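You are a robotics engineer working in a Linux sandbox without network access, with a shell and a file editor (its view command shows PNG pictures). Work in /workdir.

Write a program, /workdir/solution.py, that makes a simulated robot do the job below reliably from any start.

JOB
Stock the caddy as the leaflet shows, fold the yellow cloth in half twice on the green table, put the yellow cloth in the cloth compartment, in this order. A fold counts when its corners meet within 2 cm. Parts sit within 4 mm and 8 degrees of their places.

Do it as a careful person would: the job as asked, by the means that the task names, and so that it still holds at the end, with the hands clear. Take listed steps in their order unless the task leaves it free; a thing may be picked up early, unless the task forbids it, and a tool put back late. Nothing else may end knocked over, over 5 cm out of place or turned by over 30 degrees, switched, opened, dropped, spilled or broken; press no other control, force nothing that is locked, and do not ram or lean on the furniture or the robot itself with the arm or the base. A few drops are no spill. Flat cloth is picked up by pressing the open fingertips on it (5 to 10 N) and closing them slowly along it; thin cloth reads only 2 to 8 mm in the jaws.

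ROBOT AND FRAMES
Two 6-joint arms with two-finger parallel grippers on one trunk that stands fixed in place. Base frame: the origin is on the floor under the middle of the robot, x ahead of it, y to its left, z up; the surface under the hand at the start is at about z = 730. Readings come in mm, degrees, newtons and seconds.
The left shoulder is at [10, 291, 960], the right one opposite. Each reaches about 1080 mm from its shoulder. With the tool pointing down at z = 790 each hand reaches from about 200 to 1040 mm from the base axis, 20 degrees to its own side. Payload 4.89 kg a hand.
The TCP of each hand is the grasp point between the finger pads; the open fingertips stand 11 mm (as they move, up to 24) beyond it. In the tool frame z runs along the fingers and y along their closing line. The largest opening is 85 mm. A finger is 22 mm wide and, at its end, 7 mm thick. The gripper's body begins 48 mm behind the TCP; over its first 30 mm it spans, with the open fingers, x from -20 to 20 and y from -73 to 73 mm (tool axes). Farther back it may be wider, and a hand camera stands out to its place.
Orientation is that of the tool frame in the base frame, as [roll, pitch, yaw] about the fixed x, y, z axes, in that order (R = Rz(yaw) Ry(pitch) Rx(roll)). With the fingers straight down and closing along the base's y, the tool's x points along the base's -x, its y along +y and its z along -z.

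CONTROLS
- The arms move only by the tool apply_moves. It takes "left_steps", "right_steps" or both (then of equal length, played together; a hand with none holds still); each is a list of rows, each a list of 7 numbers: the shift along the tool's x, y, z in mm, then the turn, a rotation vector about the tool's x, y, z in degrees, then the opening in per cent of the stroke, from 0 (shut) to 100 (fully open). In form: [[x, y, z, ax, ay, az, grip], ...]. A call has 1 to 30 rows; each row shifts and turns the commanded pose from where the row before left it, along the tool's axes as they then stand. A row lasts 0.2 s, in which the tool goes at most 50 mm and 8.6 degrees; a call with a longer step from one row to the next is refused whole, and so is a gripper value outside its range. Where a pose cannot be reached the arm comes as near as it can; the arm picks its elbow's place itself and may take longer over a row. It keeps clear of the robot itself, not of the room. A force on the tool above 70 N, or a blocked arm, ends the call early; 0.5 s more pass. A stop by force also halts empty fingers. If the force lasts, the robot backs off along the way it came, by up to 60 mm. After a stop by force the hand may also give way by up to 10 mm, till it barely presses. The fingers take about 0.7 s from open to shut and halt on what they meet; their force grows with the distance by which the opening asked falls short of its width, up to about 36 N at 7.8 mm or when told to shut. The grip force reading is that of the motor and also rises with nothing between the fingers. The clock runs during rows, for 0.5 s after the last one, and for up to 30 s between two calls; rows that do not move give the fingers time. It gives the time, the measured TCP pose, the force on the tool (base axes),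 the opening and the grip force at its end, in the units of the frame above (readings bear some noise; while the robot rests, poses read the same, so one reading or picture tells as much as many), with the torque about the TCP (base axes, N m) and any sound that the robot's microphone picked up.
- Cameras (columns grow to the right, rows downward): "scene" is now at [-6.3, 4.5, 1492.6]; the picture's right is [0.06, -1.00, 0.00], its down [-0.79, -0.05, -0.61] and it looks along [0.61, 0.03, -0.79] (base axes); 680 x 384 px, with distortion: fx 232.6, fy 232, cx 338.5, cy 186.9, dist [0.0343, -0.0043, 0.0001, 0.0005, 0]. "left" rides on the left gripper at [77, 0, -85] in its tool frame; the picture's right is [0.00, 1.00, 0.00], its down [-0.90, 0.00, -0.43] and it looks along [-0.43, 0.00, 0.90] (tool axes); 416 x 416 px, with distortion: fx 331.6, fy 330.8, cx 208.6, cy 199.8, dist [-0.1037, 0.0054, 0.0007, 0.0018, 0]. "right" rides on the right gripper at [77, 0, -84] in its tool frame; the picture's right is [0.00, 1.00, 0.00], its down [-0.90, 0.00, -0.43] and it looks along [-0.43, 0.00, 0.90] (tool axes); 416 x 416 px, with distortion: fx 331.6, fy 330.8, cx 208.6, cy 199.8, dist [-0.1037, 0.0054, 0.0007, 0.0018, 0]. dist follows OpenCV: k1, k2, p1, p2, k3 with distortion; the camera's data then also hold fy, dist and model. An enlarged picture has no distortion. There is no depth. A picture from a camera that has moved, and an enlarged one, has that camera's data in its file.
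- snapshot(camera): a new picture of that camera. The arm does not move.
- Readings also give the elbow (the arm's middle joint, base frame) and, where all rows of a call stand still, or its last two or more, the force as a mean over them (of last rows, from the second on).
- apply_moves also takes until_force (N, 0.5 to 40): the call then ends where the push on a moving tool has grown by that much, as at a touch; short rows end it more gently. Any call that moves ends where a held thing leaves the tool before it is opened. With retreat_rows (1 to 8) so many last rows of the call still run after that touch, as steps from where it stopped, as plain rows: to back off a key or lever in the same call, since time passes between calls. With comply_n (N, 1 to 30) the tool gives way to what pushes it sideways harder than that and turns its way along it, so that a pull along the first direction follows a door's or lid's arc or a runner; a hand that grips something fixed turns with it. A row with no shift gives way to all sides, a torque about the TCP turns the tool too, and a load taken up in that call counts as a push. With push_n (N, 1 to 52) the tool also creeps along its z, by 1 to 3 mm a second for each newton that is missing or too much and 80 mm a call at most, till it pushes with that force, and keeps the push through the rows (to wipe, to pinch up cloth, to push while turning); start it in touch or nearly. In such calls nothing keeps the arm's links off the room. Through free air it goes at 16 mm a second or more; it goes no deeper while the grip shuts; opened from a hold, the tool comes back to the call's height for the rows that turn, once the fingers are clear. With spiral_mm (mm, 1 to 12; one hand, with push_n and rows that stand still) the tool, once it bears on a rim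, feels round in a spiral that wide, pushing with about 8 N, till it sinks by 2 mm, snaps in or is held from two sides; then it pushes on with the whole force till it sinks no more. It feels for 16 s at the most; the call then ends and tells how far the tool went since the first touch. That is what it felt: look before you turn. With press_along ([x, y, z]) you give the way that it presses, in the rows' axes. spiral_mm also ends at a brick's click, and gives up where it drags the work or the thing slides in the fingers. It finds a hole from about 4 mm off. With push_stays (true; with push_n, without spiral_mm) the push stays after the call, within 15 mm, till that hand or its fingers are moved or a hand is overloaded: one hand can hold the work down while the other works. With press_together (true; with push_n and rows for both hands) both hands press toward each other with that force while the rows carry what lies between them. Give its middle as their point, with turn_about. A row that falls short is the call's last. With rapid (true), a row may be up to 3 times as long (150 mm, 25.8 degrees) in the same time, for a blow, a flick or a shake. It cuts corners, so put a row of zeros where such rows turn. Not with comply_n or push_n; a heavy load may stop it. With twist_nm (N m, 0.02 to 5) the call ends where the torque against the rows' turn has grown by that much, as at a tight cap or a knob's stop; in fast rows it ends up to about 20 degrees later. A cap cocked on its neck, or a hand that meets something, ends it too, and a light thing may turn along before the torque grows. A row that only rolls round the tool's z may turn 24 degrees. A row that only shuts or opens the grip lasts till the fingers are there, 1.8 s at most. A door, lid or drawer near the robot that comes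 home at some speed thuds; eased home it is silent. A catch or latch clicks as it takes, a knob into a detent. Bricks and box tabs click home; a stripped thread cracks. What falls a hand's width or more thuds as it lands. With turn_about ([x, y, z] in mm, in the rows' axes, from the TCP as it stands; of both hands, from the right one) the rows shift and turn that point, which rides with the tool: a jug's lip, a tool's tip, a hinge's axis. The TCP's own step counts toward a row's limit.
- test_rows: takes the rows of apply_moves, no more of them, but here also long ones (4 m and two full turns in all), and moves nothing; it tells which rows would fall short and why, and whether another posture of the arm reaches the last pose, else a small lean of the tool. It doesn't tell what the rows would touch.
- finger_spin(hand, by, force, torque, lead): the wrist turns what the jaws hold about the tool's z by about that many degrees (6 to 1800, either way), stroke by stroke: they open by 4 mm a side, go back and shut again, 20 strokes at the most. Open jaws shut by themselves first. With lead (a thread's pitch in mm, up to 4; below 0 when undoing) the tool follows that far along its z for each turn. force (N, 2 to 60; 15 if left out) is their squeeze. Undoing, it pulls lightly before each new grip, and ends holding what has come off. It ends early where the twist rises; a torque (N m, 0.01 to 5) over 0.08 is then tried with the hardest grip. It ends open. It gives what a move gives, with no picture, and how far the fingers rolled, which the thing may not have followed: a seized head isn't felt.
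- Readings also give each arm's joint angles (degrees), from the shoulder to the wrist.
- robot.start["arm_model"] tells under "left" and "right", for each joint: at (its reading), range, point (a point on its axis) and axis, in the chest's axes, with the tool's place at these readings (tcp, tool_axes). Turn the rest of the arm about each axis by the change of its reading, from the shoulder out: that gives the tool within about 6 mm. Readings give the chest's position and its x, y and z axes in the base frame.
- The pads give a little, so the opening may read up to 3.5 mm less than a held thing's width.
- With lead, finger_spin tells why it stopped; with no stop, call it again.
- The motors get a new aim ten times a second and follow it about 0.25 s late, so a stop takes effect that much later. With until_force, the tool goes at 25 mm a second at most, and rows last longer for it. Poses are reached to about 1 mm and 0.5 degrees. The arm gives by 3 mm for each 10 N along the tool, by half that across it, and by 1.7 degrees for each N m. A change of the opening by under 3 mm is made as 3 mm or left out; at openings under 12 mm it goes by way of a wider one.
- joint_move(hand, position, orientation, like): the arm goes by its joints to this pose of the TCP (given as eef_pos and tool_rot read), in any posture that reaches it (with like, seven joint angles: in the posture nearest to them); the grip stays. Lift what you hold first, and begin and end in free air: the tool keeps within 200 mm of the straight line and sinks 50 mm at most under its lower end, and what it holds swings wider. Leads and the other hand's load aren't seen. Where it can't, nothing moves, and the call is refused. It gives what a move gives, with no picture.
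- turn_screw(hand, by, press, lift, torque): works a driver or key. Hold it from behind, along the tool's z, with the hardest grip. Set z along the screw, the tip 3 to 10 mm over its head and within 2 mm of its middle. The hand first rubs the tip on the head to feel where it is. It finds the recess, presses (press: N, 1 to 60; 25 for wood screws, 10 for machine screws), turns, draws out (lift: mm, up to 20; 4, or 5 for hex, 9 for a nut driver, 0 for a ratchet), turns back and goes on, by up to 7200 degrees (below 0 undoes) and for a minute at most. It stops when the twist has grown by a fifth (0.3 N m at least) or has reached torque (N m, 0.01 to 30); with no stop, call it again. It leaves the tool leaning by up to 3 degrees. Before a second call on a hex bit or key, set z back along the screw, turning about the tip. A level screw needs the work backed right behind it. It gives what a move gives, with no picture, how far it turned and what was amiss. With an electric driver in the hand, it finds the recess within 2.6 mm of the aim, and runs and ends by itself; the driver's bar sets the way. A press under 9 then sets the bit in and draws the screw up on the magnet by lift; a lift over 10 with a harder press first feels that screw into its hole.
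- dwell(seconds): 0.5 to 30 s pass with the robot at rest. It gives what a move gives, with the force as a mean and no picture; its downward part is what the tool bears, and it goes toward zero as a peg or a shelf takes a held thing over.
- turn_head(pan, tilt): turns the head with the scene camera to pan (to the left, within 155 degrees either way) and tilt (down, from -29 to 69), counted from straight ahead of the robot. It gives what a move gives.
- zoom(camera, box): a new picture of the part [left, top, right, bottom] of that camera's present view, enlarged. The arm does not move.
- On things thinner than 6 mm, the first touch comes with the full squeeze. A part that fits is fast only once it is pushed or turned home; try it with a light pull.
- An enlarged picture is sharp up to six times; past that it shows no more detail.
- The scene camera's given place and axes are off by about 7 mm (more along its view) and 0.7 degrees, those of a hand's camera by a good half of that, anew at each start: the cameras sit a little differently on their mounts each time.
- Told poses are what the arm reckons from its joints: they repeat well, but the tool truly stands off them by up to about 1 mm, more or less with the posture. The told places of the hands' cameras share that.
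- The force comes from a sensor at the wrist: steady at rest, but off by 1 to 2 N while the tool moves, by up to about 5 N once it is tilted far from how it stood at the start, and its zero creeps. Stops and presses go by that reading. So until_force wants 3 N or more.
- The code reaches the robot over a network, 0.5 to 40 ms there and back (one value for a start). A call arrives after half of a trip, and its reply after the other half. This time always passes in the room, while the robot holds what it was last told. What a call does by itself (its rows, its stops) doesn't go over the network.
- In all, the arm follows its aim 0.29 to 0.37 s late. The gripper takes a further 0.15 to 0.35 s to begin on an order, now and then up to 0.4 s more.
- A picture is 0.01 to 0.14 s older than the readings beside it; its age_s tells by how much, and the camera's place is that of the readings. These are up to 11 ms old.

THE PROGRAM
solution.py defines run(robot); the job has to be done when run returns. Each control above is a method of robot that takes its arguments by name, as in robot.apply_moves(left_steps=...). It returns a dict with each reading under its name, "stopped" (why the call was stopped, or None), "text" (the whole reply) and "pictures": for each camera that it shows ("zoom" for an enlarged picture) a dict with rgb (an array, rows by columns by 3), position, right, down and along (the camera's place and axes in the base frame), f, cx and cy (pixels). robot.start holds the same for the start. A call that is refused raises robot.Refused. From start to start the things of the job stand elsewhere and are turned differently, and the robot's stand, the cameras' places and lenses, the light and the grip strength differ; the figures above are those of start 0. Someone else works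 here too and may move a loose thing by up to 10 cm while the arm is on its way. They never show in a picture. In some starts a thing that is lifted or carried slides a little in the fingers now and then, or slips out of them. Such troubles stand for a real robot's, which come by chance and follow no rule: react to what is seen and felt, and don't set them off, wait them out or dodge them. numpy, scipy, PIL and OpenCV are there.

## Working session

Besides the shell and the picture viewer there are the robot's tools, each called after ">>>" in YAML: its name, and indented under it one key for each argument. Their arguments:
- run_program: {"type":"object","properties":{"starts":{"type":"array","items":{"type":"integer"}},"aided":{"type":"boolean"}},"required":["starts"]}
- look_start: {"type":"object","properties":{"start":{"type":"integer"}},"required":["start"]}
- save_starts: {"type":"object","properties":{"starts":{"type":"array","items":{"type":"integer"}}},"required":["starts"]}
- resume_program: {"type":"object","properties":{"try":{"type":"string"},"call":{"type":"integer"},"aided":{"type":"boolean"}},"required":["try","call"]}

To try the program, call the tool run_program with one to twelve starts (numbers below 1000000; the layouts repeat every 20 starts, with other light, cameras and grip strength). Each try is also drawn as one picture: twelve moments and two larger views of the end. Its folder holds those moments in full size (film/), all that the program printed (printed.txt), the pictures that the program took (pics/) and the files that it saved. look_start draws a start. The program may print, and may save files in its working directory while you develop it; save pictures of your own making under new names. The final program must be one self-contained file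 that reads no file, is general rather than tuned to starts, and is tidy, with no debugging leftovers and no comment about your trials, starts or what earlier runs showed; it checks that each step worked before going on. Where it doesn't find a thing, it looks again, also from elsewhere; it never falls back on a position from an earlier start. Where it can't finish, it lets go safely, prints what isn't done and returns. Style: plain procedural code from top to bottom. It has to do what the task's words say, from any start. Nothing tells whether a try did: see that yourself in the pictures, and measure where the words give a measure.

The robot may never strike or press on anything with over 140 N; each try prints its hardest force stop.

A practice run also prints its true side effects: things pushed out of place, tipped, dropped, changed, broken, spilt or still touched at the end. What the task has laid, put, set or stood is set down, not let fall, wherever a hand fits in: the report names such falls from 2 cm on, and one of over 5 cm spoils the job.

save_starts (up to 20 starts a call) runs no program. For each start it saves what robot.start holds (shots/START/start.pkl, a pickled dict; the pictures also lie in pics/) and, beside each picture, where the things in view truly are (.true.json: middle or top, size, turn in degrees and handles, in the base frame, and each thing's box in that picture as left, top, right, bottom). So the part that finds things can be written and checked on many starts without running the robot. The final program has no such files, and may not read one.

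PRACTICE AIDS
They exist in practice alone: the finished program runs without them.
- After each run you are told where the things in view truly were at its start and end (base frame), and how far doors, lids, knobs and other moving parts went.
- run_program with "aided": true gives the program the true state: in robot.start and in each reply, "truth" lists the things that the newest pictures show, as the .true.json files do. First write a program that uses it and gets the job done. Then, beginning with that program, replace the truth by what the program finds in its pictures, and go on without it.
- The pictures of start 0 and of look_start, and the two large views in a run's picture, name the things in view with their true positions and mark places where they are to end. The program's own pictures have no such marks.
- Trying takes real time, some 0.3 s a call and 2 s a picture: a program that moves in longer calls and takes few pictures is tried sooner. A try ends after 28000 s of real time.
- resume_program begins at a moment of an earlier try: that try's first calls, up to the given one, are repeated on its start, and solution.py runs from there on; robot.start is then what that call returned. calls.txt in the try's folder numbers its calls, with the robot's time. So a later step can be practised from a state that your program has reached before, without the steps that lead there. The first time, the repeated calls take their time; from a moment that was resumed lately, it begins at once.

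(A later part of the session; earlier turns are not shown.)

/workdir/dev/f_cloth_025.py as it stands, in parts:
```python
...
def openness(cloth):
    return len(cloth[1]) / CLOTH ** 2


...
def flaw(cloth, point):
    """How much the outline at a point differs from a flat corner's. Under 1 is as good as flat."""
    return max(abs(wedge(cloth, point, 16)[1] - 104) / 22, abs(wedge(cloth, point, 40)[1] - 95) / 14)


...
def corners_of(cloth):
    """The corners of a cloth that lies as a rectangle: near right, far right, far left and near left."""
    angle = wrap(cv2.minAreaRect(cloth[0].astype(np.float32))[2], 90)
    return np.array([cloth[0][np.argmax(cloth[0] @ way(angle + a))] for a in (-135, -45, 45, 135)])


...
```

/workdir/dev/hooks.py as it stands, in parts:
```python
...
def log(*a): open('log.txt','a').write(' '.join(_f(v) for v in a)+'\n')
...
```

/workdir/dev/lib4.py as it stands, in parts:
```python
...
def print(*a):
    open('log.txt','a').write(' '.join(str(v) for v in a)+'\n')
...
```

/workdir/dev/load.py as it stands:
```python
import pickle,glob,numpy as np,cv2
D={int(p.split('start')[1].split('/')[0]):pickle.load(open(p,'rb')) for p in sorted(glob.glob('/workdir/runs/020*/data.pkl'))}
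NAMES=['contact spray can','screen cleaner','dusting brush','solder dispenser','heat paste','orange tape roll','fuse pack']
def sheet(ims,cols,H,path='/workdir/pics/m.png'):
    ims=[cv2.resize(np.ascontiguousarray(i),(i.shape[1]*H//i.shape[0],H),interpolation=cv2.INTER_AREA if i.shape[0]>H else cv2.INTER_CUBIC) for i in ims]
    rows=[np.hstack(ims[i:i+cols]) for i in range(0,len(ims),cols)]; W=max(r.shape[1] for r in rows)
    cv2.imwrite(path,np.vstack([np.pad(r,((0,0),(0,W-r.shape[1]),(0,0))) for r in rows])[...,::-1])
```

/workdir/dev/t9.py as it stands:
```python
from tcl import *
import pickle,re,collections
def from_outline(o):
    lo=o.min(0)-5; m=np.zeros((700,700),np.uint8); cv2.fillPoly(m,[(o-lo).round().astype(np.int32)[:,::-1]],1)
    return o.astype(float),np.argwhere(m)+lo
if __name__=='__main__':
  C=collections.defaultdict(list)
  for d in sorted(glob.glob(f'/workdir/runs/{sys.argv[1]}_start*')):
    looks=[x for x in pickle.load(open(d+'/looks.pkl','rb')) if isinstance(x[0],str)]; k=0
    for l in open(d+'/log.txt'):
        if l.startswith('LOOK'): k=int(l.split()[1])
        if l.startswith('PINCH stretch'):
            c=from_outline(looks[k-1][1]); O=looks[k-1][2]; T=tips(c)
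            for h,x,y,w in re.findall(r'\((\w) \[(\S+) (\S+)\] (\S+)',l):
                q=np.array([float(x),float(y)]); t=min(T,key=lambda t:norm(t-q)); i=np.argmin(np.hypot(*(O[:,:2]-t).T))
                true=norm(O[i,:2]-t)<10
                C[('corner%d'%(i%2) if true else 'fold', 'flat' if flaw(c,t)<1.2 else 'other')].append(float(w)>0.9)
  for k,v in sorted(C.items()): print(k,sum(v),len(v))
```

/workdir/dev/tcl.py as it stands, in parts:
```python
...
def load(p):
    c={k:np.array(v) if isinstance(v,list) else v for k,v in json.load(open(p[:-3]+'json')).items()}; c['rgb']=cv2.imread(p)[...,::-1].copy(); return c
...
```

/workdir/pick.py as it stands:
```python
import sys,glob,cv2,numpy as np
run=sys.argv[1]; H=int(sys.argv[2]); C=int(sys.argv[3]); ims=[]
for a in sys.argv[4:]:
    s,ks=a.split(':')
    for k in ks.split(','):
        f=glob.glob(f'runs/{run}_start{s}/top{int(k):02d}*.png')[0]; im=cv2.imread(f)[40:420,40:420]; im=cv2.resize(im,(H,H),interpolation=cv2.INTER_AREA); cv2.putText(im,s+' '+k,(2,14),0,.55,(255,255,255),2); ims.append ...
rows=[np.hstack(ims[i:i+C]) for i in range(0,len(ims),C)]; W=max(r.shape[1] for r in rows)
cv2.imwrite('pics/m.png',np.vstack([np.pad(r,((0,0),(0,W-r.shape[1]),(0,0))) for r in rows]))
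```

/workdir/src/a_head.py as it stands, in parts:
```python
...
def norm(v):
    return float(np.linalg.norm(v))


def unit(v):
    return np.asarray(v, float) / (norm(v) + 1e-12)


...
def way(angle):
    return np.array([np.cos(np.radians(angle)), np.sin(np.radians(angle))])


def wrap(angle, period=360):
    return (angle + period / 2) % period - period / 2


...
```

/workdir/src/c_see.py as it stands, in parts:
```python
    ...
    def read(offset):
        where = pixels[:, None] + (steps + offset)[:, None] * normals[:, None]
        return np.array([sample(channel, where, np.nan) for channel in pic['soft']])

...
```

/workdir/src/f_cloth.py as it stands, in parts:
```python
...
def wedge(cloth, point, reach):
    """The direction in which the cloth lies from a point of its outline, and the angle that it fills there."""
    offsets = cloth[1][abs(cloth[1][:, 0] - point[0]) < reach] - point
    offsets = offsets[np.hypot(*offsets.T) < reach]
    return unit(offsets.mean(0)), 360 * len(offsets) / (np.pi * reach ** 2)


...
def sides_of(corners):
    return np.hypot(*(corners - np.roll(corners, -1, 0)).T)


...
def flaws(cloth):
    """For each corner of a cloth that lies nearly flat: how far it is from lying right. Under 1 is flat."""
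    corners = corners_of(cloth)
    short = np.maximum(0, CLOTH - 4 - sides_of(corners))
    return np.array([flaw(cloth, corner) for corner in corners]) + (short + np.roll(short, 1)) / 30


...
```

View /workdir/pics/m.png

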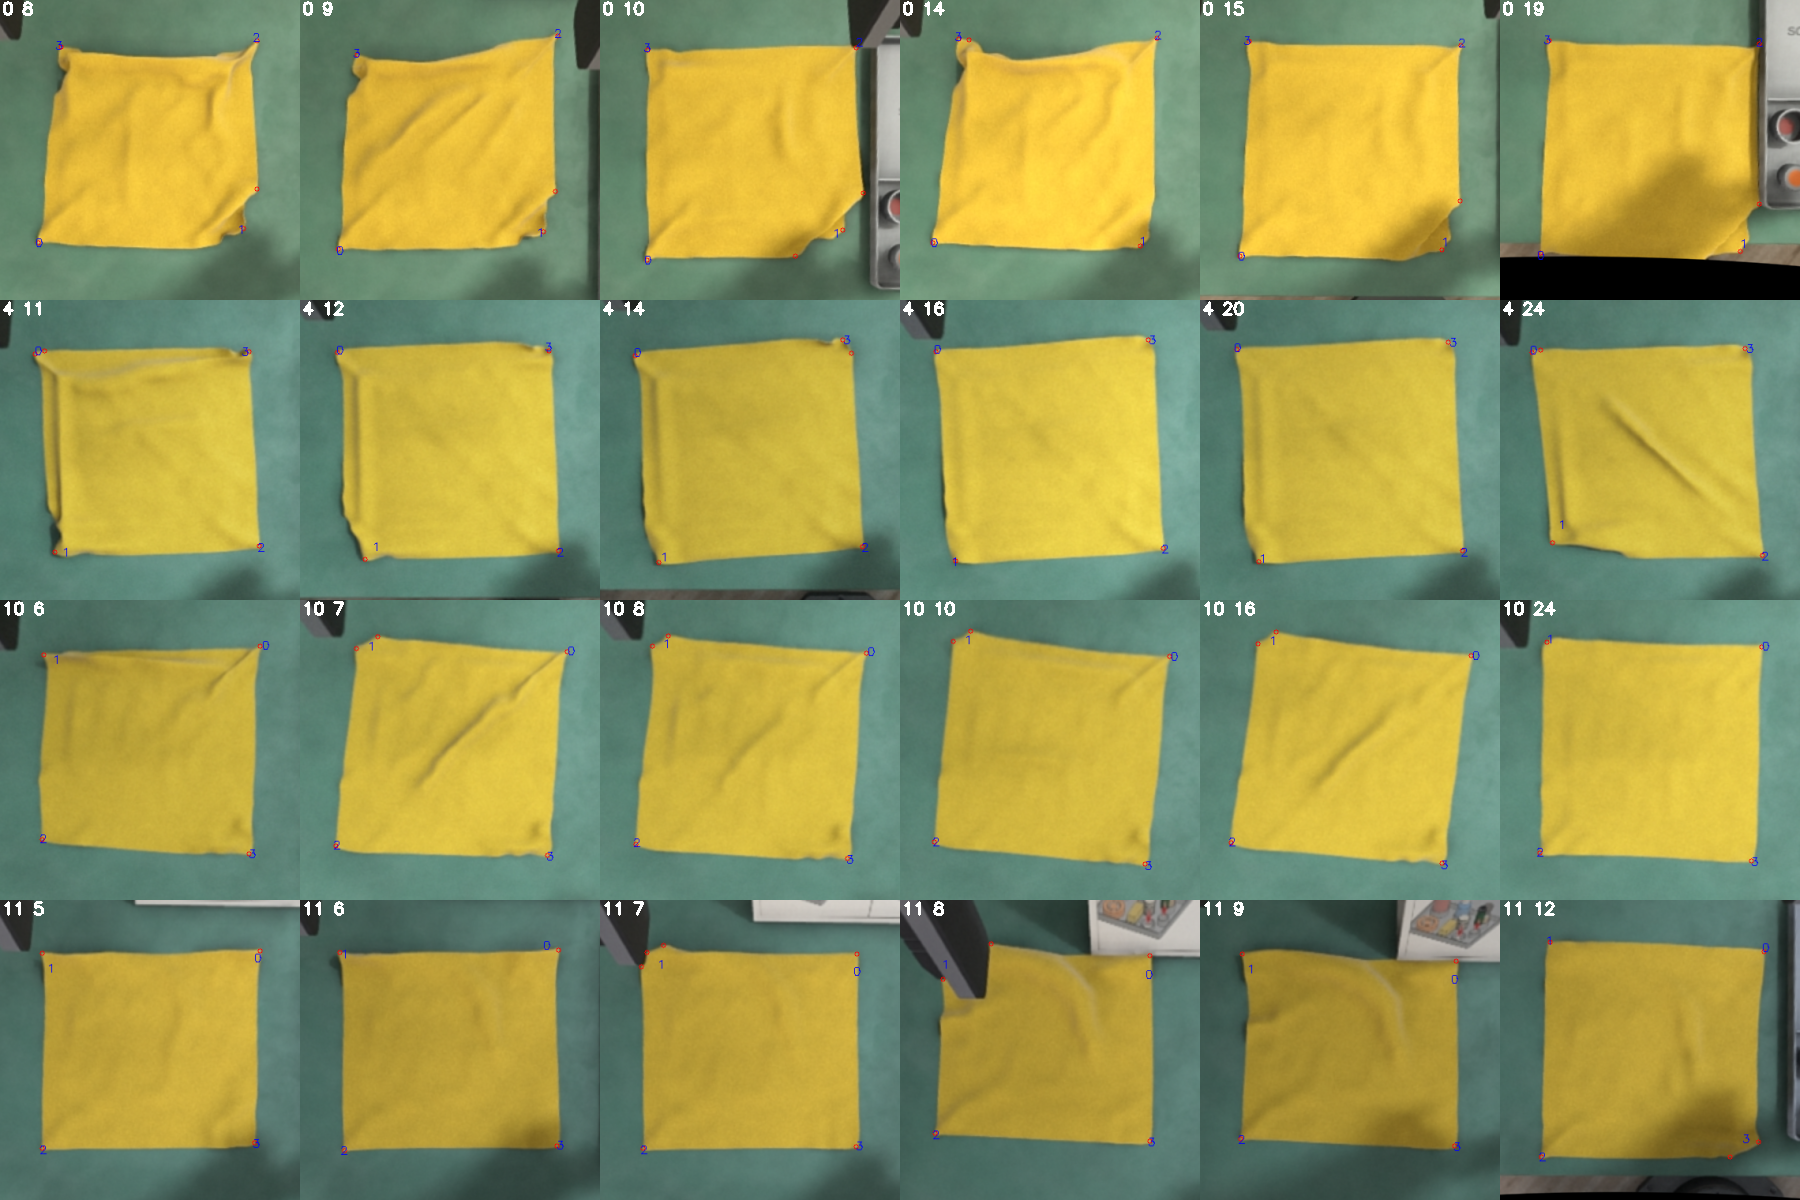

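```bash
cd /workdir && for s in 2 3 7 12; do n=$(ls runs/028_start$s/top*.png | wc -l); echo -n "$s:$((n-4)),$((n-3)),$((n-2)),$((n-1)),$n "; done > /tmp/a; cat /tmp/a; python3 pick.py 028 340 5 $(cat /tmp/a); ls runs/028_start3 runs/028_start3/film runs/028_start3/pics | head -80 | tr '\n' ' '
```

```text
2:18,19,20,21,22 3:14,15,16,17,18 7:13,14,15,16,17 12:17,18,19,20,21 runs/028_start3: calls.txt film film.png log.txt looks.pkl pics printed.txt solution.py top01_run.png top02_spread.png top03_spread.png top04_spread.png top05_smooth.png top06_smooth.png top07_smooth.png top08_smooth.png top09_smooth.png top10_smooth.png top11_smooth.png top12_smooth.png top13_smooth.png top14_smooth.png top15_run.png top16_run.png top17_run.png top18_run.png  runs/028_start3/film: 00_0s.png 01_20s.png 02_44s.png 03_62s.png 04_86s.png 05_108s.png 06_144s.png 07_175s.png 08_211s.png 09_249s.png 10_310s.png 11_365s.png  runs/028_start3/pics: 000_left.json 000_left.png 000_right.json 000_right.png 000_scene.json 000_scene.png 002_scene.json 002_scene.png 003_zoom.json 003_zoom.png 005_left.json 005_left.png 008_left.json 008_left.png 010_left.json 010_left.png 014_right.json 014_right.png 017_right.json 017_right.png 019_right.json 019_right.png 022_scene.json 022_scene.png 023_zoom.json 023_zoom.png 024_zoom.json 024_zoom.png 029_scene.json 029_scene.png 031_left.json 031_left.png 042_left.json 042_left.png 057_left.json 057_left.png 076_left.json 
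```

View /workdir/pics/m.png

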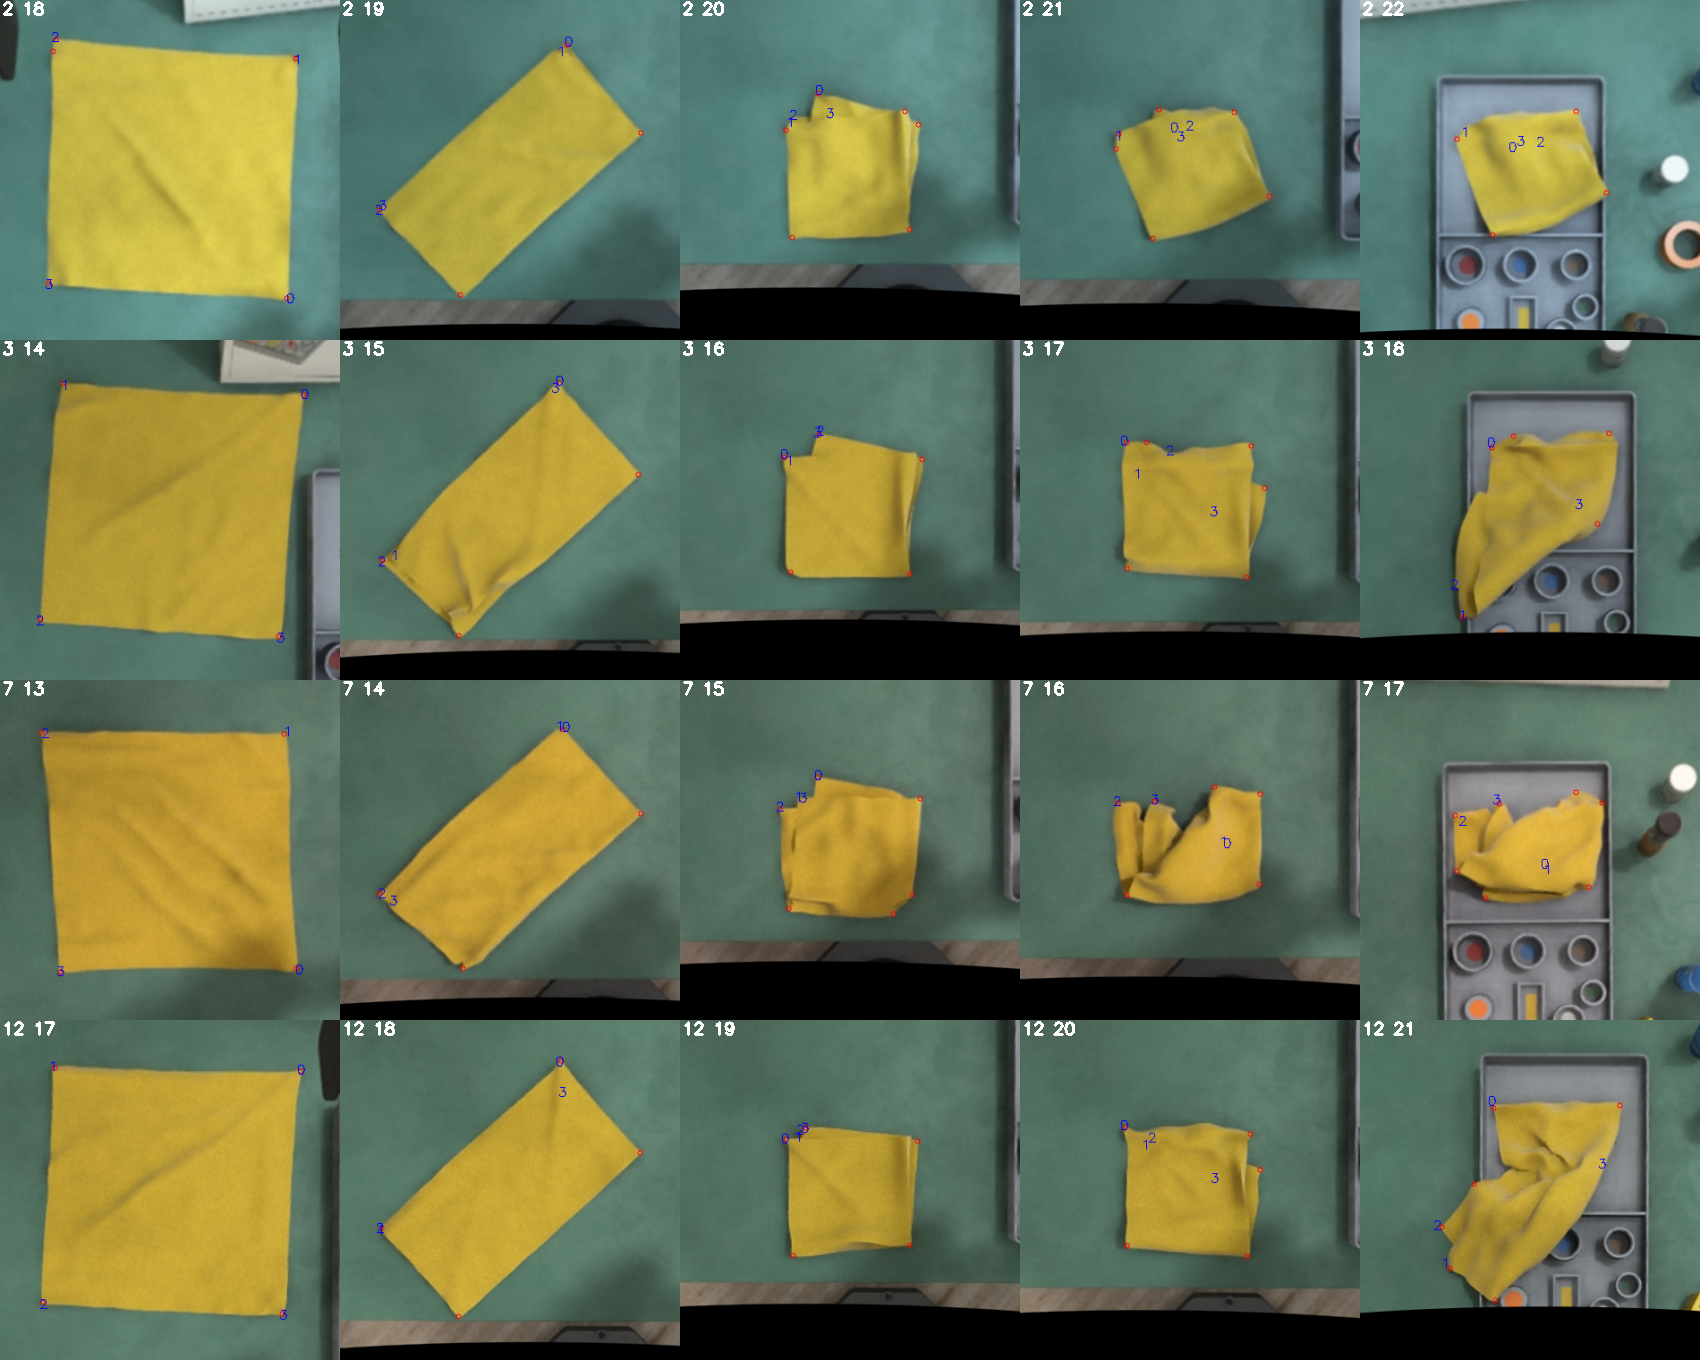

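```bash
cd /workdir/dev && cat > t11.py <<'E'
from tcl import *
from t9 import from_outline
import pickle,re
for d in sorted(glob.glob('/workdir/runs/02[58]_start*')):
    looks=[x for x in pickle.load(open(d+'/looks.pkl','rb')) if isinstance(x[0],str)]; k=0; ev=[]; prev=None
    L=open(d+'/log.txt').read().split('\n')
    for l in L:
        if l.startswith('LOOK'): k=int(l.split()[1])
        if re.match('PINCH (stretch|pinch_tips)',l):
            q=[np.array([float(x),float(y)]) for h,x,y,w in re.findall(r'\((\w) \[(\S+) (\S+)\] (\S+)',l)]
            if len(q)==2 and k<len(looks):
                O=looks[k-1][2]; P=looks[k][2]; ds=[np.hypot(*(O[:,:2]-a).T) for a in q]; I=[int(np.argmin(x)) for x in ds]
                if max(x.min() for x in ds)<42 and (I[0]-I[1])%2==1:
                    J=[j for j in range(4) if j not in I]; c=from_outline(looks[k][1]); C=corners_of(c)
                    fl=[flaw(c,C[np.argmin(np.hypot(*(C-P[j,:2]).T))]) for j in J]
                    ev.append('%d:h%d%d %d>%d(%d) f%.1f,%.1f o%.2f'%(k+1,*I,norm(O[J[0]]-O[J[1]]),norm(P[J[0]]-P[J[1]]),norm(P[I[0]]-P[I[1]]),*fl,openness(c)))
                else: ev.append('%d:-'%(k+1))
    print(d[14:],' | '.join(ev))
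E
python3 t11.py; sed -n '/^def second_fold/,$p' f_cloth_025.py
```

```text
025_start0 3:h10 207>172(260) f0.4,2.0 o0.63 | 4:h21 227>228(245) f0.1,0.8 o0.61 | 5:h21 228>230(230) f0.1,0.7 o0.61 | 6:h21 230>269(224) f0.4,0.8 o0.84 | 12:-
025_start1 3:h10 201>153(226) f0.4,0.6 o0.74 | 4:h30 253>213(242) f2.3,1.8 o0.74 | 5:- | 6:h30 201>190(224) f2.5,2.0 o0.66 | 7:h30 190>182(225) f2.3,2.4 o0.68 | 8:h30 182>172(218) f2.4,2.0 o0.65 | 9:h30 172>151(216) f2.3,1.6 o0.64 | 10:h30 151>157(208) f1.6,1.6 o0.63 | 11:h30 157>137(208) f3.3,1.8 o0.60 | 12:h30 137>145(208) f2.5,3.1 o0.60 | 13:- | 14:- | 15:- | 16:h30 138>121(222) f2.5,0.1 o0.52 | 17:- | 18:- | 20:h10 166>247(233) f0.6,3.2 o0.80 | 21:h10 247>242(223) f0.6,3.0 o0.77 | 22:h10 242>227(237) f0.5,2.9 o0.70 | 23:h10 227>202(238) f0.4,3.2 o0.66 | 24:h10 202>197(242) f0.4,3.0 o0.65 | 25:h10 197>170(232) f1.4,3.1 o0.58 | 26:h10 170>154(219) f1.6,2.9 o0.56 | 27:h10 154>110(224) f2.0,3.1 o0.59 | 28:h10 110>106(225) f1.9,3.1 o0.58 | 29:h10 106>110(230) f1.6,3.0 o0.59 | 30:h10 110>108(228) f1.4,3.2 o0.60 | 31:h10 108>109(242) f1.7,3.4 o0.60
025_start11 3:- | 4:h23 161>160(264) f2.1,0.7 o0.53 | 5:h23 160>268(251) f0.4,0.8 o0.88
025_start13 3:h10 192>190(259) f0.4,0.4 o0.39 | 5:h30 147>154(206) f1.1,1.1 o0.41 | 7:h30 152>17(120) f3.8,3.8 o0.28 | 9:- | 11:h30 182>145(134) f1.9,2.6 o0.58 | 12:h23 222>219(244) f2.6,2.3 o0.56 | 13:h23 219>215(234) f2.4,4.1 o0.56 | 14:h23 215>213(228) f2.5,4.8 o0.55 | 15:h23 213>207(261) f0.4,3.1 o0.76 | 16:h23 207>182(246) f0.2,1.2 o0.63 | 17:h23 182>193(240) f0.2,2.1 o0.62 | 18:h23 193>188(236) f0.7,0.6 o0.53 | 19:h23 188>198(235) f1.3,0.8 o0.49 | 20:h23 198>177(223) f1.7,0.9 o0.49 | 21:h23 177>189(211) f2.4,1.0 o0.51 | 22:h23 189>191(202) f0.4,3.0 o0.50 | 23:h23 191>187(208) f0.5,1.5 o0.51 | 24:h23 187>175(205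) f0.3,3.2 o0.52 | 25:h23 175>172(207) f0.8,3.0 o0.44 | 27:h10 203>214(206) f1.2,2.6 o0.56 | 28:h23 206>212(235) f0.8,1.4 o0.67 | 29:h23 212>208(244) f0.3,1.8 o0.65 | 30:h23 208>211(229) f0.7,1.7 o0.58 | 31:h23 211>210(233) f0.1,1.6 o0.57
025_start17 3:- | 4:h01 244>258(262) f4.0,2.1 o0.64 | 5:h01 258>257(256) f3.9,2.1 o0.63 | 6:h01 257>254(241) f1.5,3.0 o0.82 | 7:h01 254>258(227) f1.1,1.4 o0.81 | 8:- | 9:h01 269>270(179) f1.3,0.9 o0.78 | 10:- | 11:h01 228>258(234) f1.5,2.3 o0.73 | 12:h01 258>244(217) f1.4,1.7 o0.61 | 13:h01 244>244(216) f1.2,2.1 o0.63 | 14:- | 15:h01 212>248(238) f1.5,2.4 o0.60 | 16:h01 248>230(239) f5.4,3.9 o0.54 | 17:h01 230>205(237) f3.4,2.4 o0.52 | 18:h01 205>179(230) f2.6,2.0 o0.50 | 19:h01 179>174(223) f2.2,1.5 o0.48 | 20:h01 174>185(218) f2.7,2.2 o0.49 | 21:- | 22:h01 213>213(193) f3.3,1.7 o0.55 | 23:h01 213>213(224) f3.4,1.5 o0.54 | 24:- | 25:h01 215>227(222) f3.5,2.1 o0.55 | 26:h01 227>220(219) f3.8,2.0 o0.51 | 27:h01 220>228(225) f3.7,2.1 o0.54 | 28:h01 228>228(220) f4.2,2.4 o0.53 | 29:h01 228>232(229) f3.8,2.1 o0.54 | 30:h01 232>220(232) f5.1,2.1 o0.53 | 31:h01 220>206(242) f4.6,3.4 o0.55
025_start18 3:h30 149>159(176) f2.8,2.8 o0.40 | 5:h12 230>228(166) f0.2,1.5 o0.61 | 6:h01 246>248(247) f4.0,1.0 o0.60 | 7:h01 248>274(254) f0.3,0.3 o0.82
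025_start2 3:- | 5:- | 7:- | 8:h03 225>252(159) f0.5,1.8 o0.84 | 9:h12 159>271(228) f0.4,0.3 o0.89 | 15:- | 23:-
025_start3 4:h10 220>229(245) f2.1,2.1 o0.50 | 5:h30 269>253(206) f0.9,0.7 o0.74 | 6:h10 249>262(236) f0.8,1.9 o0.75 | 7:h10 262>251(217) f0.7,2.0 o0.68 | 8:h10 251>261(231) f0.7,1.6 o0.69 | 9:h10 261>241(232) f4.5,1.1 o0.58 | 10:h10 241>228(225) f3.5,0.9 o0.54 | 11:h10 228>227(226) f3.2,1.0 o0.56 | 12:h10 227>216(220) f3.1,1.1 o0.57 | 13:h10 216>210(227) f3.6,0.7 o0.57 | 14:h10 210>230(228) f5.8,1.0 o0.60 | 15:h10 230>236(235) f2.9,0.9 o0.62 | 16:h10 236>215(228) f5.3,1.2 o0.56 | 17:h10 215>212(225) f3.0,4.3 o0.57 | 18:h10 212>215(220) f2.1,3.7 o0.58 | 19:h10 215>214(215) f1.0,3.5 o0.56 | 20:h10 214>214(221) f2.1,3.5 o0.56 | 21:h10 214>209(215) f2.1,3.7 o0.55 | 22:h10 209>213(219) f1.5,3.7 o0.56 | 23:h10 213>220(220) f1.3,3.1 o0.58 | 24:h10 220>217(221) f0.9,3.6 o0.58 | 25:h10 217>218(220) f0.7,3.6 o0.58 | 26:h10 218>215(220) f1.7,3.5 o0.57 | 27:h10 215>212(215) f1.7,3.3 o0.55 | 28:h10 212>217(219) f0.5,3.1 o0.57 | 29:h10 217>217(219) f0.9,3.1 o0.57 | 30:h10 217>215(212) f1.3,3.4 o0.56 | 31:h10 215>217(206) f2.6,3.6 o0.57 | 32:h10 217>214(207) f3.0,3.4 o0.57
025_start4 3:- | 5:h12 164>166(219) f0.5,2.0 o0.47 | 7:h12 169>251(251) f2.8,2.5 o0.66 | 8:h12 251>273(259) f0.2,1.5 o0.73 | 9:h03 259>262(255) f1.4,2.9 o0.73 | 10:h03 262>183(241) f1.1,1.7 o0.78 | 11:h03 183>241(251) f1.0,0.9 o0.84 | 18:h12 259>261(204) f0.7,0.4 o0.84 | 24:h12 262>264(203) f0.2,0.2 o0.85 | 26:h03 219>220(258) f0.3,0.2 o0.86 | 34:h12 255>262(204) f0.8,0.8 o0.83
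025_start5 3:- | 4:h01 232>230(261) f2.6,1.0 o0.57 | 5:h01 230>263(258) f0.7,0.9 o0.85
025_start7 3:- | 5:h32 193>195(184) f0.9,0.3 o0.63 | 6:h03 172>175(237) f0.4,2.7 o0.61 | 7:h12 237>191(151) f0.8,0.3 o0.60 | 8:h03 151>156(137) f1.4,0.8 o0.64 | 9:h12 137>142(148) f0.3,0.3 o0.64 | 10:h03 148>150(114) f0.2,0.5 o0.63 | 11:h12 114>143(138) f0.1,0.1 o0.62 | 12:- | 13:h12 242>150(146) f0.3,0.2 o0.66 | 14:h03 146>152(134) f0.6,2.1 o0.63 | 15:h12 134>176(137) f0.5,0.0 o0.63 | 16:h03 137>144(163) f0.3,2.3 o0.60 | 17:h12 163>146(150) f0.3,0.1 o0.61 | 18:h03 150>186(125) f0.7,0.8 o0.63 | 19:h12 125>162(176) f1.3,0.4 o0.66 | 20:h03 176>175(156) f0.4,1.5 o0.59 | 21:h12 156>153(170) f0.8,0.6 o0.62 | 22:h03 170>185(165) f0.7,3.0 o0.62 | 23:h12 165>202(203) f0.8,1.5 o0.57 | 24:h03 203>197(194) f0.7,2.7 o0.58 | 25:h12 194>202(211) f0.6,0.2 o0.56 | 26:h03 211>216(197) f1.7,4.1 o0.54 | 27:h03 216>192(182) f0.5,1.3 o0.63 | 28:h12 182>209(166) f1.9,0.4 o0.63 | 29:h03 166>169(193) f1.5,1.8 o0.61 | 30:h12 193>174(166) f0.5,0.3 o0.62 | 31:h03 166>167(160) f0.8,0.9 o0.63
025_start9 3:- | 4:- | 5:h32 160>224(205) f0.9,0.9 o0.85 | 6:h01 205>218(219) f0.6,0.1 o0.84
028_start0 3:h10 215>240(238) f3.2,1.1 o0.66 | 4:h30 74>220(266) f0.5,0.2 o0.76 | 5:h10 249>177(246) f0.9,0.5 o0.72 | 6:h30 148>213(255) f0.5,0.1 o0.72 | 7:h01 254>275(228) f0.2,0.2 o0.75 | 8:h32 228>256(250) f1.0,2.4 o0.83 | 14:h32 245>264(253) f0.7,2.1 o0.88
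028_start1 3:h30 142>159(221) f2.0,0.3 o0.61 | 4:h23 202>211(261) f0.8,2.6 o0.76 | 5:h30 253>211(189) f3.1,1.8 o0.68 | 6:h23 154>187(227) f0.8,2.4 o0.72 | 7:h30 257>226(220) f2.2,1.7 o0.69 | 8:h23 167>185(228) f1.7,2.7 o0.73 | 9:h30 259>223(200) f2.5,1.6 o0.67 | 11:- | 12:h01 267>272(229) f0.7,0.4 o0.80 | 13:h32 229>225(251) f1.2,2.3 o0.78 | 14:h30 252>193(218) f2.5,1.8 o0.71 | 15:h23 241>246(240) f2.5,2.8 o0.69
028_start10 3:- | 5:- | 6:h10 256>265(265) f0.7,0.5 o0.90 | 21:h23 272>274(259) f0.2,2.1 o0.90
028_start11 3:h30 137>214(224) f2.9,0.1 o0.76 | 4:h23 214>269(228) f0.4,0.7 o0.83 | 5:h10 228>270(262) f0.2,0.8 o0.89 | 10:h23 258>272(259) f0.9,0.7 o0.93 | 15:h21 236>192(42) f1.6,1.3 o0.28 | 17:h30 98>243(239) f0.4,3.1 o0.63
028_start12 3:h30 133>206(188) f1.9,0.2 o0.53 | 4:h23 173>194(220) f2.8,1.9 o0.55 | 5:- | 6:h23 228>268(244) f1.0,1.3 o0.85 | 11:h10 251>272(260) f0.3,1.0 o0.90
028_start13 3:- | 4:h23 246>268(242) f0.3,0.1 o0.79 | 5:h10 242>253(239) f1.0,0.5 o0.70 | 6:h23 239>251(253) f0.6,0.7 o0.84 | 9:h10 271>268(254) f1.2,0.3 o0.69 | 10:h23 254>247(250) f0.4,0.4 o0.70 | 11:h10 250>271(243) f1.3,0.2 o0.69 | 13:- | 14:h03 230>257(229) f1.8,0.4 o0.86
028_start16 3:h12 145>274(226) f0.3,1.1 o0.67 | 4:h03 226>243(261) f3.2,1.1 o0.89 | 15:h03 248>249(267) f3.4,1.1 o0.95
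028_start17 3:h32 139>239(243) f0.3,1.1 o0.70 | 4:h01 243>264(250) f1.7,0.3 o0.84 | 8:h01 246>262(249) f1.5,0.1 o0.64 | 9:h32 249>220(263) f0.3,2.1 o0.80 | 10:h01 263>268(196) f1.4,0.1 o0.78 | 11:h32 196>219(254) f1.2,2.1 o0.76 | 12:h21 234>253(228) f1.0,0.2 o0.72 | 14:h03 122>190(190) f3.5,1.9 o0.65 | 16:-
028_start2 3:h12 218>190(261) f1.1,2.5 o0.41 | 5:- | 6:h23 229>260(258) f0.8,2.3 o0.86 | 13:h21 221>272(259) f0.8,0.3 o0.90
028_start3 3:- | 4:h10 91>273(218) f0.1,0.9 o0.82
028_start4 3:h12 192>242(223) f0.1,3.6 o0.71 | 4:h01 200>262(222) f0.4,0.7 o0.81 | 11:h03 221>247(262) f0.7,0.2 o0.91 | 21:h12 273>275(253) f0.6,1.9 o0.88
028_start7 3:- | 5:h12 181>234(252) f1.4,3.9 o0.68 | 6:h10 155>202(174) f0.3,0.7 o0.73 | 7:h30 224>256(253) f0.9,0.4 o0.92
def second_fold(strip):
    """Lift the doubled cloth midway between its corners and lay it down with the new crease to the left."""
    corners = corners_of(strip)
    angle = heading(corners[2] - corners[1])
    spot = (corners[1] + corners[2]) / 2 + 58 * way(angle + 90)
    yaws, start = {'left': -90}, np.array([S['table'][0] + 170, work_area()[1] - 80])
    if pinch({'left': (spot, down(angle - 90), (0, 0))}, 64, 8, 5) and \
            carry_cloth([holding_at(yaws, 0, spot, 130, angle), holding_at(yaws, 0, start, 125)], step=30, wait=2):
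        lay_doubled(yaws, 0, start, way(90), 98, 143)
    else:
        let_go(['left'])


def put_away(quarter):
    """Take the folded cloth by its last crease and lay it in the compartment."""
    corners = corners_of(quarter)
    angle = heading(corners[2] + corners[3] - corners[0] - corners[1])
    crease, outward = (corners[2] + corners[3]) / 2, way(angle)
    grip = (crease - 14 * outward, tipped(-outward, 5) @ down(angle - 90), -26 * outward)
    yaws, start = {'left': -90}, in_caddy(COMPARTMENT)[:2] - [0, 88]
    lift = [holding_at(yaws, 0, crease - back * outward, z, angle) for back, z in ((55, 70), (110, 165))]
    if pinch({'left': grip}, 60, 8, 5) and carry_cloth(lift + [holding_at(yaws, 0, start, 165)], step=25, wait=2):
        lay_doubled(yaws, 0, start, way(90), 108, 130, CADDY_FLOOR)
    else:
        let_go(['left'])
```

```bash
cd /workdir/dev && grep -l rapid *.py; cat > t12.py <<'E'
from tcl import *
from t9 import from_outline
import pickle,re
rows=[]
for d in sorted(glob.glob('/workdir/runs/02[58]_start*')):
    looks=[x for x in pickle.load(open(d+'/looks.pkl','rb')) if isinstance(x[0],str)]; last=None
    for k,l in enumerate(looks):
        c=from_outline(l[1]); O=l[2]
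        if openness(c)<0.9 or (last is not None and abs(O-last).max()<2): continue
        last=O; C=corners_of(c); m=C.mean(0)
        for i,q in enumerate(C):
            j=np.argmin(np.hypot(*(O[:,:2]-q).T)); out=unit(q-m)
            near=c[0][np.hypot(*(c[0]-q).T)<75]; 
            # lines through the outline 25..75 mm from the corner
            side=(near-q)@[-out[1],out[0]]; r=np.hypot(*(near-q).T); Ls=[]
            for sg in(1,-1):
                P=near[(side*sg>0)&(r>28)]; mu=P.mean(0); v=np.linalg.svd(P-mu)[2][0]; Ls.append((mu,v))
            t=np.linalg.solve(np.c_[Ls[0][1],-Ls[1][1]],Ls[1][0]-Ls[0][0]); X=Ls[0][0]+t[0]*Ls[0][1]
            deficit=(X@out-(near@out).max())
            rows.append((flaw(c,q),deficit,(X-O[j,:2])@out,O[j,2]-731,(q-m)@out,wedge(c,q,16)[1],wedge(c,q,40)[1],d[14:]+':%d'%(k+1)))
A=np.array([r[:7] for r in rows]); print(len(A))
for lo,hi in((-99,3),(3,5),(5,7),(7,9),(9,11),(11,14),(14,99)):
    s=(A[:,1]>=lo)&(A[:,1]<hi); print('deficit',lo,hi,s.sum(),'true inset pct',np.percentile(A[s,2],[10,50,90,100]).round(),'n>14',(A[s,2]>14).sum(),'z',np.percentile(A[s,3],[50,90]).round())
for lo,hi in((0,.5),(.5,1),(1,1.5),(1.5,2),(2,2.5),(2.5,99)):
    s=(A[:,0]>=lo)&(A[:,0]<hi); print('flaw',lo,hi,s.sum(),'true inset pct',np.percentile(A[s,2],[10,50,90,100]).round(),'n>14',(A[s,2]>14).sum())
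for r in rows:
    if r[2]>14 and r[1]<9: print(np.round(r[:7],1),r[7])
E
python3 t12.py
```

```text
452
deficit -99 3 277 true inset pct [-7. -2.  2. 32.] n>14 9 z [1. 9.]
deficit 3 5 71 true inset pct [-0.  2.  6. 34.] n>14 2 z [0. 4.]
deficit 5 7 38 true inset pct [ 2.  4.  6. 22.] n>14 1 z [0. 3.]
deficit 7 9 22 true inset pct [ 5.  6. 19. 23.] n>14 4 z [0. 8.]
deficit 9 11 19 true inset pct [ 6.  8. 15. 19.] n>14 4 z [0. 0.]
deficit 11 14 18 true inset pct [ 9. 28. 34. 35.] n>14 14 z [20. 21.]
deficit 14 99 7 true inset pct [21. 26. 36. 38.] n>14 7 z [20. 24.]
flaw 0 0.5 164 true inset pct [-4. -1.  3. 22.] n>14 2
flaw 0.5 1 174 true inset pct [-4.  0.  6. 23.] n>14 5
flaw 1 1.5 36 true inset pct [-6.  4. 12. 32.] n>14 2
flaw 1.5 2 40 true inset pct [-9.  7. 24. 38.] n>14 11
flaw 2 2.5 21 true inset pct [ 1.  7. 19. 20.] n>14 6
flaw 2.5 99 17 true inset pct [11. 32. 34. 35.] n>14 15
[  2.    8.1  18.6  -1.  176.8 138.8 123.5] 028_start10:7
[  1.6   8.7  18.7   0.  181.5 128.5 117.5] 028_start10:8
[  0.4   2.6  22.1   0.  174.  113.2  99.9] 028_start10:21
[  0.2   0.   16.1   0.  180.8 108.3  95.8] 028_start11:7
[  1.7   5.2  22.    0.  174.  120.4 118.2] 028_start11:11
[  1.8   8.4  23.3   0.  178.1 141.  120.2] 028_start11:12
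[  1.6   8.1  17.4  21.  186.7 139.7 116.5] 028_start16:20
[  1.4  -4.4  32.2   0.  165.5 115.  114.5] 028_start17:5
[  1.6   4.2  33.5   2.  169.6 130.7 118. ] 028_start17:6
[  1.6  -0.   26.    0.  171.8 134.3 118. ] 028_start2:9
[  0.8  -2.   15.4   0.  176.2 108.8 106.8] 028_start2:10
[  1.8   0.3  27.6   0.  174.3 141.4 120. ] 028_start2:12
[  0.6  -3.4  16.6   1.  174.1 113.7 104.1] 028_start4:12
[  0.6   4.4  22.8   1.  172.2 115.  103.1] 028_start4:22
[  0.6   1.5  22.6   1.  174.7 117.3 103.7] 028_start4:23
[  0.7  -1.9  21.5   0.  168.8 120.4 105. ] 028_start4:24
```

```bash
cd /workdir && grep -B5 -A6 "^#151 " runs/028_start0/log.txt | cut -c1-260; grep -E "^151|^150" runs/028_start0/calls.txt | cut -c1-600; grep -h "press:" runs/028_start*/log.txt | grep -v "(r " | awk '{print}' | sed -E 's/.*F \[\S+ \S+ (\S+)\] w (\S+).*/\2 \1/' | awk '$1<1{printf "%s ", $2}' | cut -c1-900
```

```text
LOOK 17 smooth t 365.1 open 0.95 sides [259.9 269.2 270.5 254.0] flaws [3.0 1.7 0.39 1.40] gaps (256 253 271 271 386 357)
#147 370.5 appl iron:1416 (l [449.7 223.1 775.3] F [0.90 0.10 0.10] w 0.00 gf 22)
#148 372.0 appl press:1194 (l [449.8 222.9 754.9] F [-3.3 1.00 13.9] w 0.00 gf 21)
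#149 373.1 appl press:1194 (l [449.9 222.9 755.7] F [0.40 0.30 0.50] w 0.00 gf 22)
#150 375.1 appl press:1194 (l [449.9 223.1 754.9] F [0.20 -0.20 0.80] w 0.00 gf 21)
#151 376.4 appl press:1194 (l [450.5 222.6 754.9] F [1.5 -0.20 0.00] w 0.00 gf 21) STOP 2 (left hand): the force on the tool passed its limit at 70 N (th
     TEXT stops so far: 1, the hardest at 70 N
#152 377.5 appl press:1194 (l [449.8 222.5 754.8] F [2.3 0.10 0.70] w 0.00 gf 21)
     TEXT stops so far: 1, the hardest at 70 N
#153 381.0 appl slide_fingers:1211 (l [425.6 249.1 812.4] F [0.70 0.20 -0.70] w 72.0 gf 0)
     TEXT stops so far: 1, the hardest at 70 N
#154 387.1 appl look_down:1083 (l [607.1 153.3 1121.4] F [1.00 -0.70 0.90] w 85.3 gf 0) (r [579.1 -177.9 990.4] F [0.20 0.60 -0.10] w 85.3 gf 0)
150 375.1 s apply_moves
151 376.4 s apply_moves
5.1 3.5 5.3 2.4 2.9 17.5 1.40 4.2 5.2 2.2 5.5 13.9 0.50 0.80 0.00 0.70 3.7 5.1 2.5 5.0 3.3 3.2 4.6 2.3 5.0 3.3 5.3 1.7 4.2 2.9 5.2 2.0 5.1 1.30 5.1 1.40 5.0 2.5 5.2 2.5 5.2 1.5 4.6 5.0 4.7 5.6 4.6 3.0 5.5 5.5 1.20 22.2 -0.60 0.20 22.3 10.8 -0.50 26.9 0.00 0.10 2.8 4.7 1.9 5.1 2.9 5.8 3.2 4.4 1.00 3.9 6.3 1.5 4.8 2.6 5.0 1.30 4.4 3.5 6.1 3.1 5.3 2.2 4.6 3.3 4.6 3.7 5.4 5.0 3.1 8.5 0.40 21.5 -0.10 1.8 5.5 3.6 4.9 6.5 2.1 14.9 5.0 2.5 12.2 3.4 4.5 6.8 3.5 4.9 7.6 6.3 3.1 4.4 1.8 3.1 4.4 5.3 7.3 3.3 6.9 0.80 34.5 -0.90 0.00 0.20 4.0 5.3 1.8 4.2 4.5 2.9 4.6 3.7 5.1 3.6 5.3 3.4 6.1 3.6 5.3 6.4 4.7 3.8 6.2 3.7 4.2 4.5 5.9 6.2 6.1 3.7 5.4 4.4 4.7 3.2 5.6 2.2 5.7 4.1 3.6 5.8 2.3 12.6 2.7 4.3 3.5 5.3 3.7 5.3 3.1 4.2 4.1 3.7 3.3 4.6 3.9 6.0 6.4 2.9 4.3 6.1 3.1 4.8 4.7 3.7 6.2 4.6 4.8 10.5 0.40 8.7 2.0 15.5 5.4 
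```

```bash
cd /workdir/dev && cat > t12.py <<'E'
from tcl import *
from t9 import from_outline
import pickle,re
rows=[]
for d in sorted(glob.glob('/workdir/runs/02[58]_start*')):
    looks=[x for x in pickle.load(open(d+'/looks.pkl','rb')) if isinstance(x[0],str)]; last=None
    for k,l in enumerate(looks):
        c=from_outline(l[1]); O=l[2]
        if openness(c)<0.9 or (last is not None and abs(O-last).max()<2): continue
        last=O; m=c[1].mean(0); a=wrap(cv2.minAreaRect(c[0].astype(np.float32))[2],90); C=corners_of(c)
        rs=[(c[0]@way(a+t)).max()-m@way(a+t) for t in(-135,-45,45,135)]
        rt=[(O[np.argmin(np.hypot(*(O[:,:2]-q).T)),:2]-m)@way(a+t) for q,t in zip(C,(-135,-45,45,135))]
        rows.append((openness(c),min(rs),min(rt),sides_of(C).min(),flaws(c).max(),min(norm(O[i]-O[i-1]) for i in range(4)),d[14:]+':%d'%(k+1)))
for r in sorted(rows,key=lambda r:-r[1]): 
    if r[1]>172: print('%.2f r %.0f true %.0f side %.0f fl %.1f tside %.0f'%r[:6],r[6][4:],end=' | ')
E
python3 t12.py
```

```text
0.99 r 191 true 188 side 268 fl 1.0 tside 267 start0:14 | 1.00 r 190 true 189 side 267 fl 2.1 tside 270 start10:20 | 0.99 r 189 true 189 side 265 fl 1.1 tside 268 start0:13 | 0.98 r 189 true 191 side 266 fl 0.8 tside 269 start2:26 | 0.98 r 189 true 190 side 268 fl 0.9 tside 272 start18:10 | 0.99 r 189 true 189 side 267 fl 2.2 tside 270 start10:24 | 0.98 r 189 true 190 side 268 fl 0.8 tside 270 start2:19 | 0.98 r 189 true 190 side 266 fl 1.1 tside 267 start0:11 | 0.98 r 189 true 190 side 267 fl 1.8 tside 271 start12:16 | 0.97 r 188 true 185 side 261 fl 1.6 tside 261 start3:12 | 0.98 r 188 true 190 side 264 fl 1.9 tside 267 start12:14 | 0.96 r 187 true 189 side 266 fl 1.2 tside 267 start18:9 | 0.97 r 187 true 190 side 266 fl 0.8 tside 268 start11:7 | 0.98 r 187 true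 189 side 262 fl 1.4 tside 263 start0:10 | 0.98 r 187 true 189 side 265 fl 1.3 tside 268 start2:17 | 0.97 r 187 true 183 side 261 fl 1.8 tside 260 start3:9 | 0.97 r 187 true 189 side 260 fl 1.2 tside 262 start2:23 | 0.97 r 187 true 188 side 269 fl 0.8 tside 270 start5:7 | 0.98 r 187 true 188 side 262 fl 1.1 tside 266 start12:17 | 0.98 r 186 true 183 side 265 fl 1.0 tside 265 start3:13 | 0.97 r 186 true 188 side 263 fl 1.1 tside 267 start2:25 | 0.98 r 186 true 187 side 267 fl 0.8 tside 267 start2:18 | 0.98 r 186 true 176 side 265 fl 1.8 tside 264 start16:20 | 0.95 r 186 true 187 side 262 fl 1.0 tside 267 start9:11 | 0.97 r 186 true 189 side 265 fl 1.2 tside 268 start2:18 | 0.97 r 185 true 187 side 265 fl 1.3 tside 265 start0:12 | 0.97 r 185 true 188 side 255 fl 1.7 tside 259 start7:11 | 0.99 r 185 true 188 side 263 fl 2.0 tside 266 start4:16 | 0.97 r 185 true 188 side 258 fl 1.3 tside 266 start2:21 | 0.99 r 185 true 188 side 263 fl 2.2 tside 267 start4:17 | 0.96 r 185 true 179 side 257 fl 0.9 tside 260 start10:13 | 0.96 r 184 true 185 side 253 fl 1.5 tside 256 start7:10 | 0.96 r 184 true 186 side 260 fl 1.3 tside 260 start2:13 | 0.96 r 184 true 186 side 261 fl 1.4 tside 261 start2:11 | 0.94 r 183 true 186 side 262 fl 1.0 tside 260 start9:9 | 0.96 r 183 true 184 side 255 fl 1.3 tside 257 start2:12 | 0.97 r 183 true 181 side 261 fl 2.3 tside 258 start13:17 | 0.98 r 183 true 175 side 259 fl 2.6 tside 260 start10:17 | 0.96 r 183 true 185 side 253 fl 1.3 tside 258 start2:24 | 0.97 r 183 true 176 side 258 fl 1.5 tside 259 start10:9 | 0.95 r 183 true 184 side 256 fl 1.3 tside 257 start2:16 | 0.99 r 183 true 178 side 258 fl 2.2 tside 255 start4:20 | 0.97 r 183 true 174 side 259 fl 2.1 tside 254 start4:14 | 0.97 r 182 true 172 side 255 fl 2.4 tside 255 start10:11 | 0.98 r 182 true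 185 side 263 fl 2.4 tside 267 start4:18 | 0.95 r 182 true 180 side 254 fl 1.7 tside 256 start2:16 | 0.97 r 182 true 184 side 258 fl 1.1 tside 258 start2:14 | 0.98 r 182 true 180 side 250 fl 1.3 tside 262 start10:18 | 0.94 r 182 true 183 side 260 fl 1.1 tside 263 start2:15 | 0.94 r 181 true 184 side 257 fl 1.2 tside 260 start2:14 | 0.97 r 181 true 184 side 259 fl 2.4 tside 262 start4:13 | 0.96 r 181 true 183 side 259 fl 1.7 tside 260 start0:9 | 0.95 r 181 true 172 side 252 fl 2.2 tside 255 start10:8 | 0.95 r 181 true 184 side 263 fl 1.0 tside 266 start7:12 | 0.90 r 180 true 177 side 244 fl 1.6 tside 247 start2:13 | 0.95 r 180 true 182 side 259 fl 1.3 tside 263 start11:6 | 0.97 r 180 true 174 side 254 fl 2.4 tside 260 start10:22 | 0.90 r 180 true 157 side 242 fl 2.8 tside 221 start11:7 | 0.97 r 180 true 176 side 256 fl 2.3 tside 253 start4:15 | 0.90 r 179 true 161 side 246 fl 2.2 tside 224 start10:21 | 0.98 r 179 true 169 side 258 fl 3.5 tside 257 start16:17 | 0.98 r 179 true 165 side 245 fl 2.6 tside 243 start11:12 | 0.92 r 179 true 176 side 252 fl 2.5 tside 249 start12:12 | 0.92 r 178 true 175 side 251 fl 2.3 tside 248 start12:13 | 0.95 r 178 true 181 side 258 fl 1.6 tside 249 start9:10 | 0.97 r 178 true 180 side 256 fl 2.6 tside 259 start4:19 | 0.95 r 178 true 156 side 243 fl 2.1 tside 222 start4:23 | 0.95 r 177 true 173 side 256 fl 1.7 tside 248 start2:10 | 0.90 r 177 true 165 side 235 fl 2.1 tside 228 start10:6 | 0.93 r 177 true 178 side 260 fl 1.3 tside 261 start5:6 | 0.91 r 176 true 168 side 246 fl 1.6 tside 247 start4:11 | 0.91 r 176 true 166 side 243 fl 2.7 tside 228 start2:7 | 0.91 r 176 true 178 side 254 fl 3.1 tside 247 start12:8 | 0.94 r 175 true 165 side 255 fl 2.7 tside 253 start10:7 | 0.96 r 175 true 165 side 258 fl 3.8 tside 257 start16:18 | 0.96 r 175 true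 158 side 239 fl 1.9 tside 231 start2:10 | 0.95 r 174 true 154 side 245 fl 2.4 tside 233 start4:12 | 0.96 r 174 true 164 side 257 fl 3.8 tside 255 start16:19 | 0.92 r 174 true 157 side 244 fl 2.3 tside 222 start4:22 | 0.93 r 174 true 160 side 230 fl 2.2 tside 226 start11:10 | 0.91 r 174 true 175 side 246 fl 2.7 tside 245 start0:8 | 0.93 r 173 true 176 side 257 fl 1.3 tside 260 start7:9 | 0.93 r 173 true 169 side 237 fl 2.6 tside 247 start3:7 | 0.97 r 173 true 156 side 244 fl 2.5 tside 243 start11:11 | 0.92 r 172 true 175 side 250 fl 2.6 tside 253 start7:7 | 0.96 r 172 true 167 side 253 fl 2.7 tside 256 start0:19 | 
```

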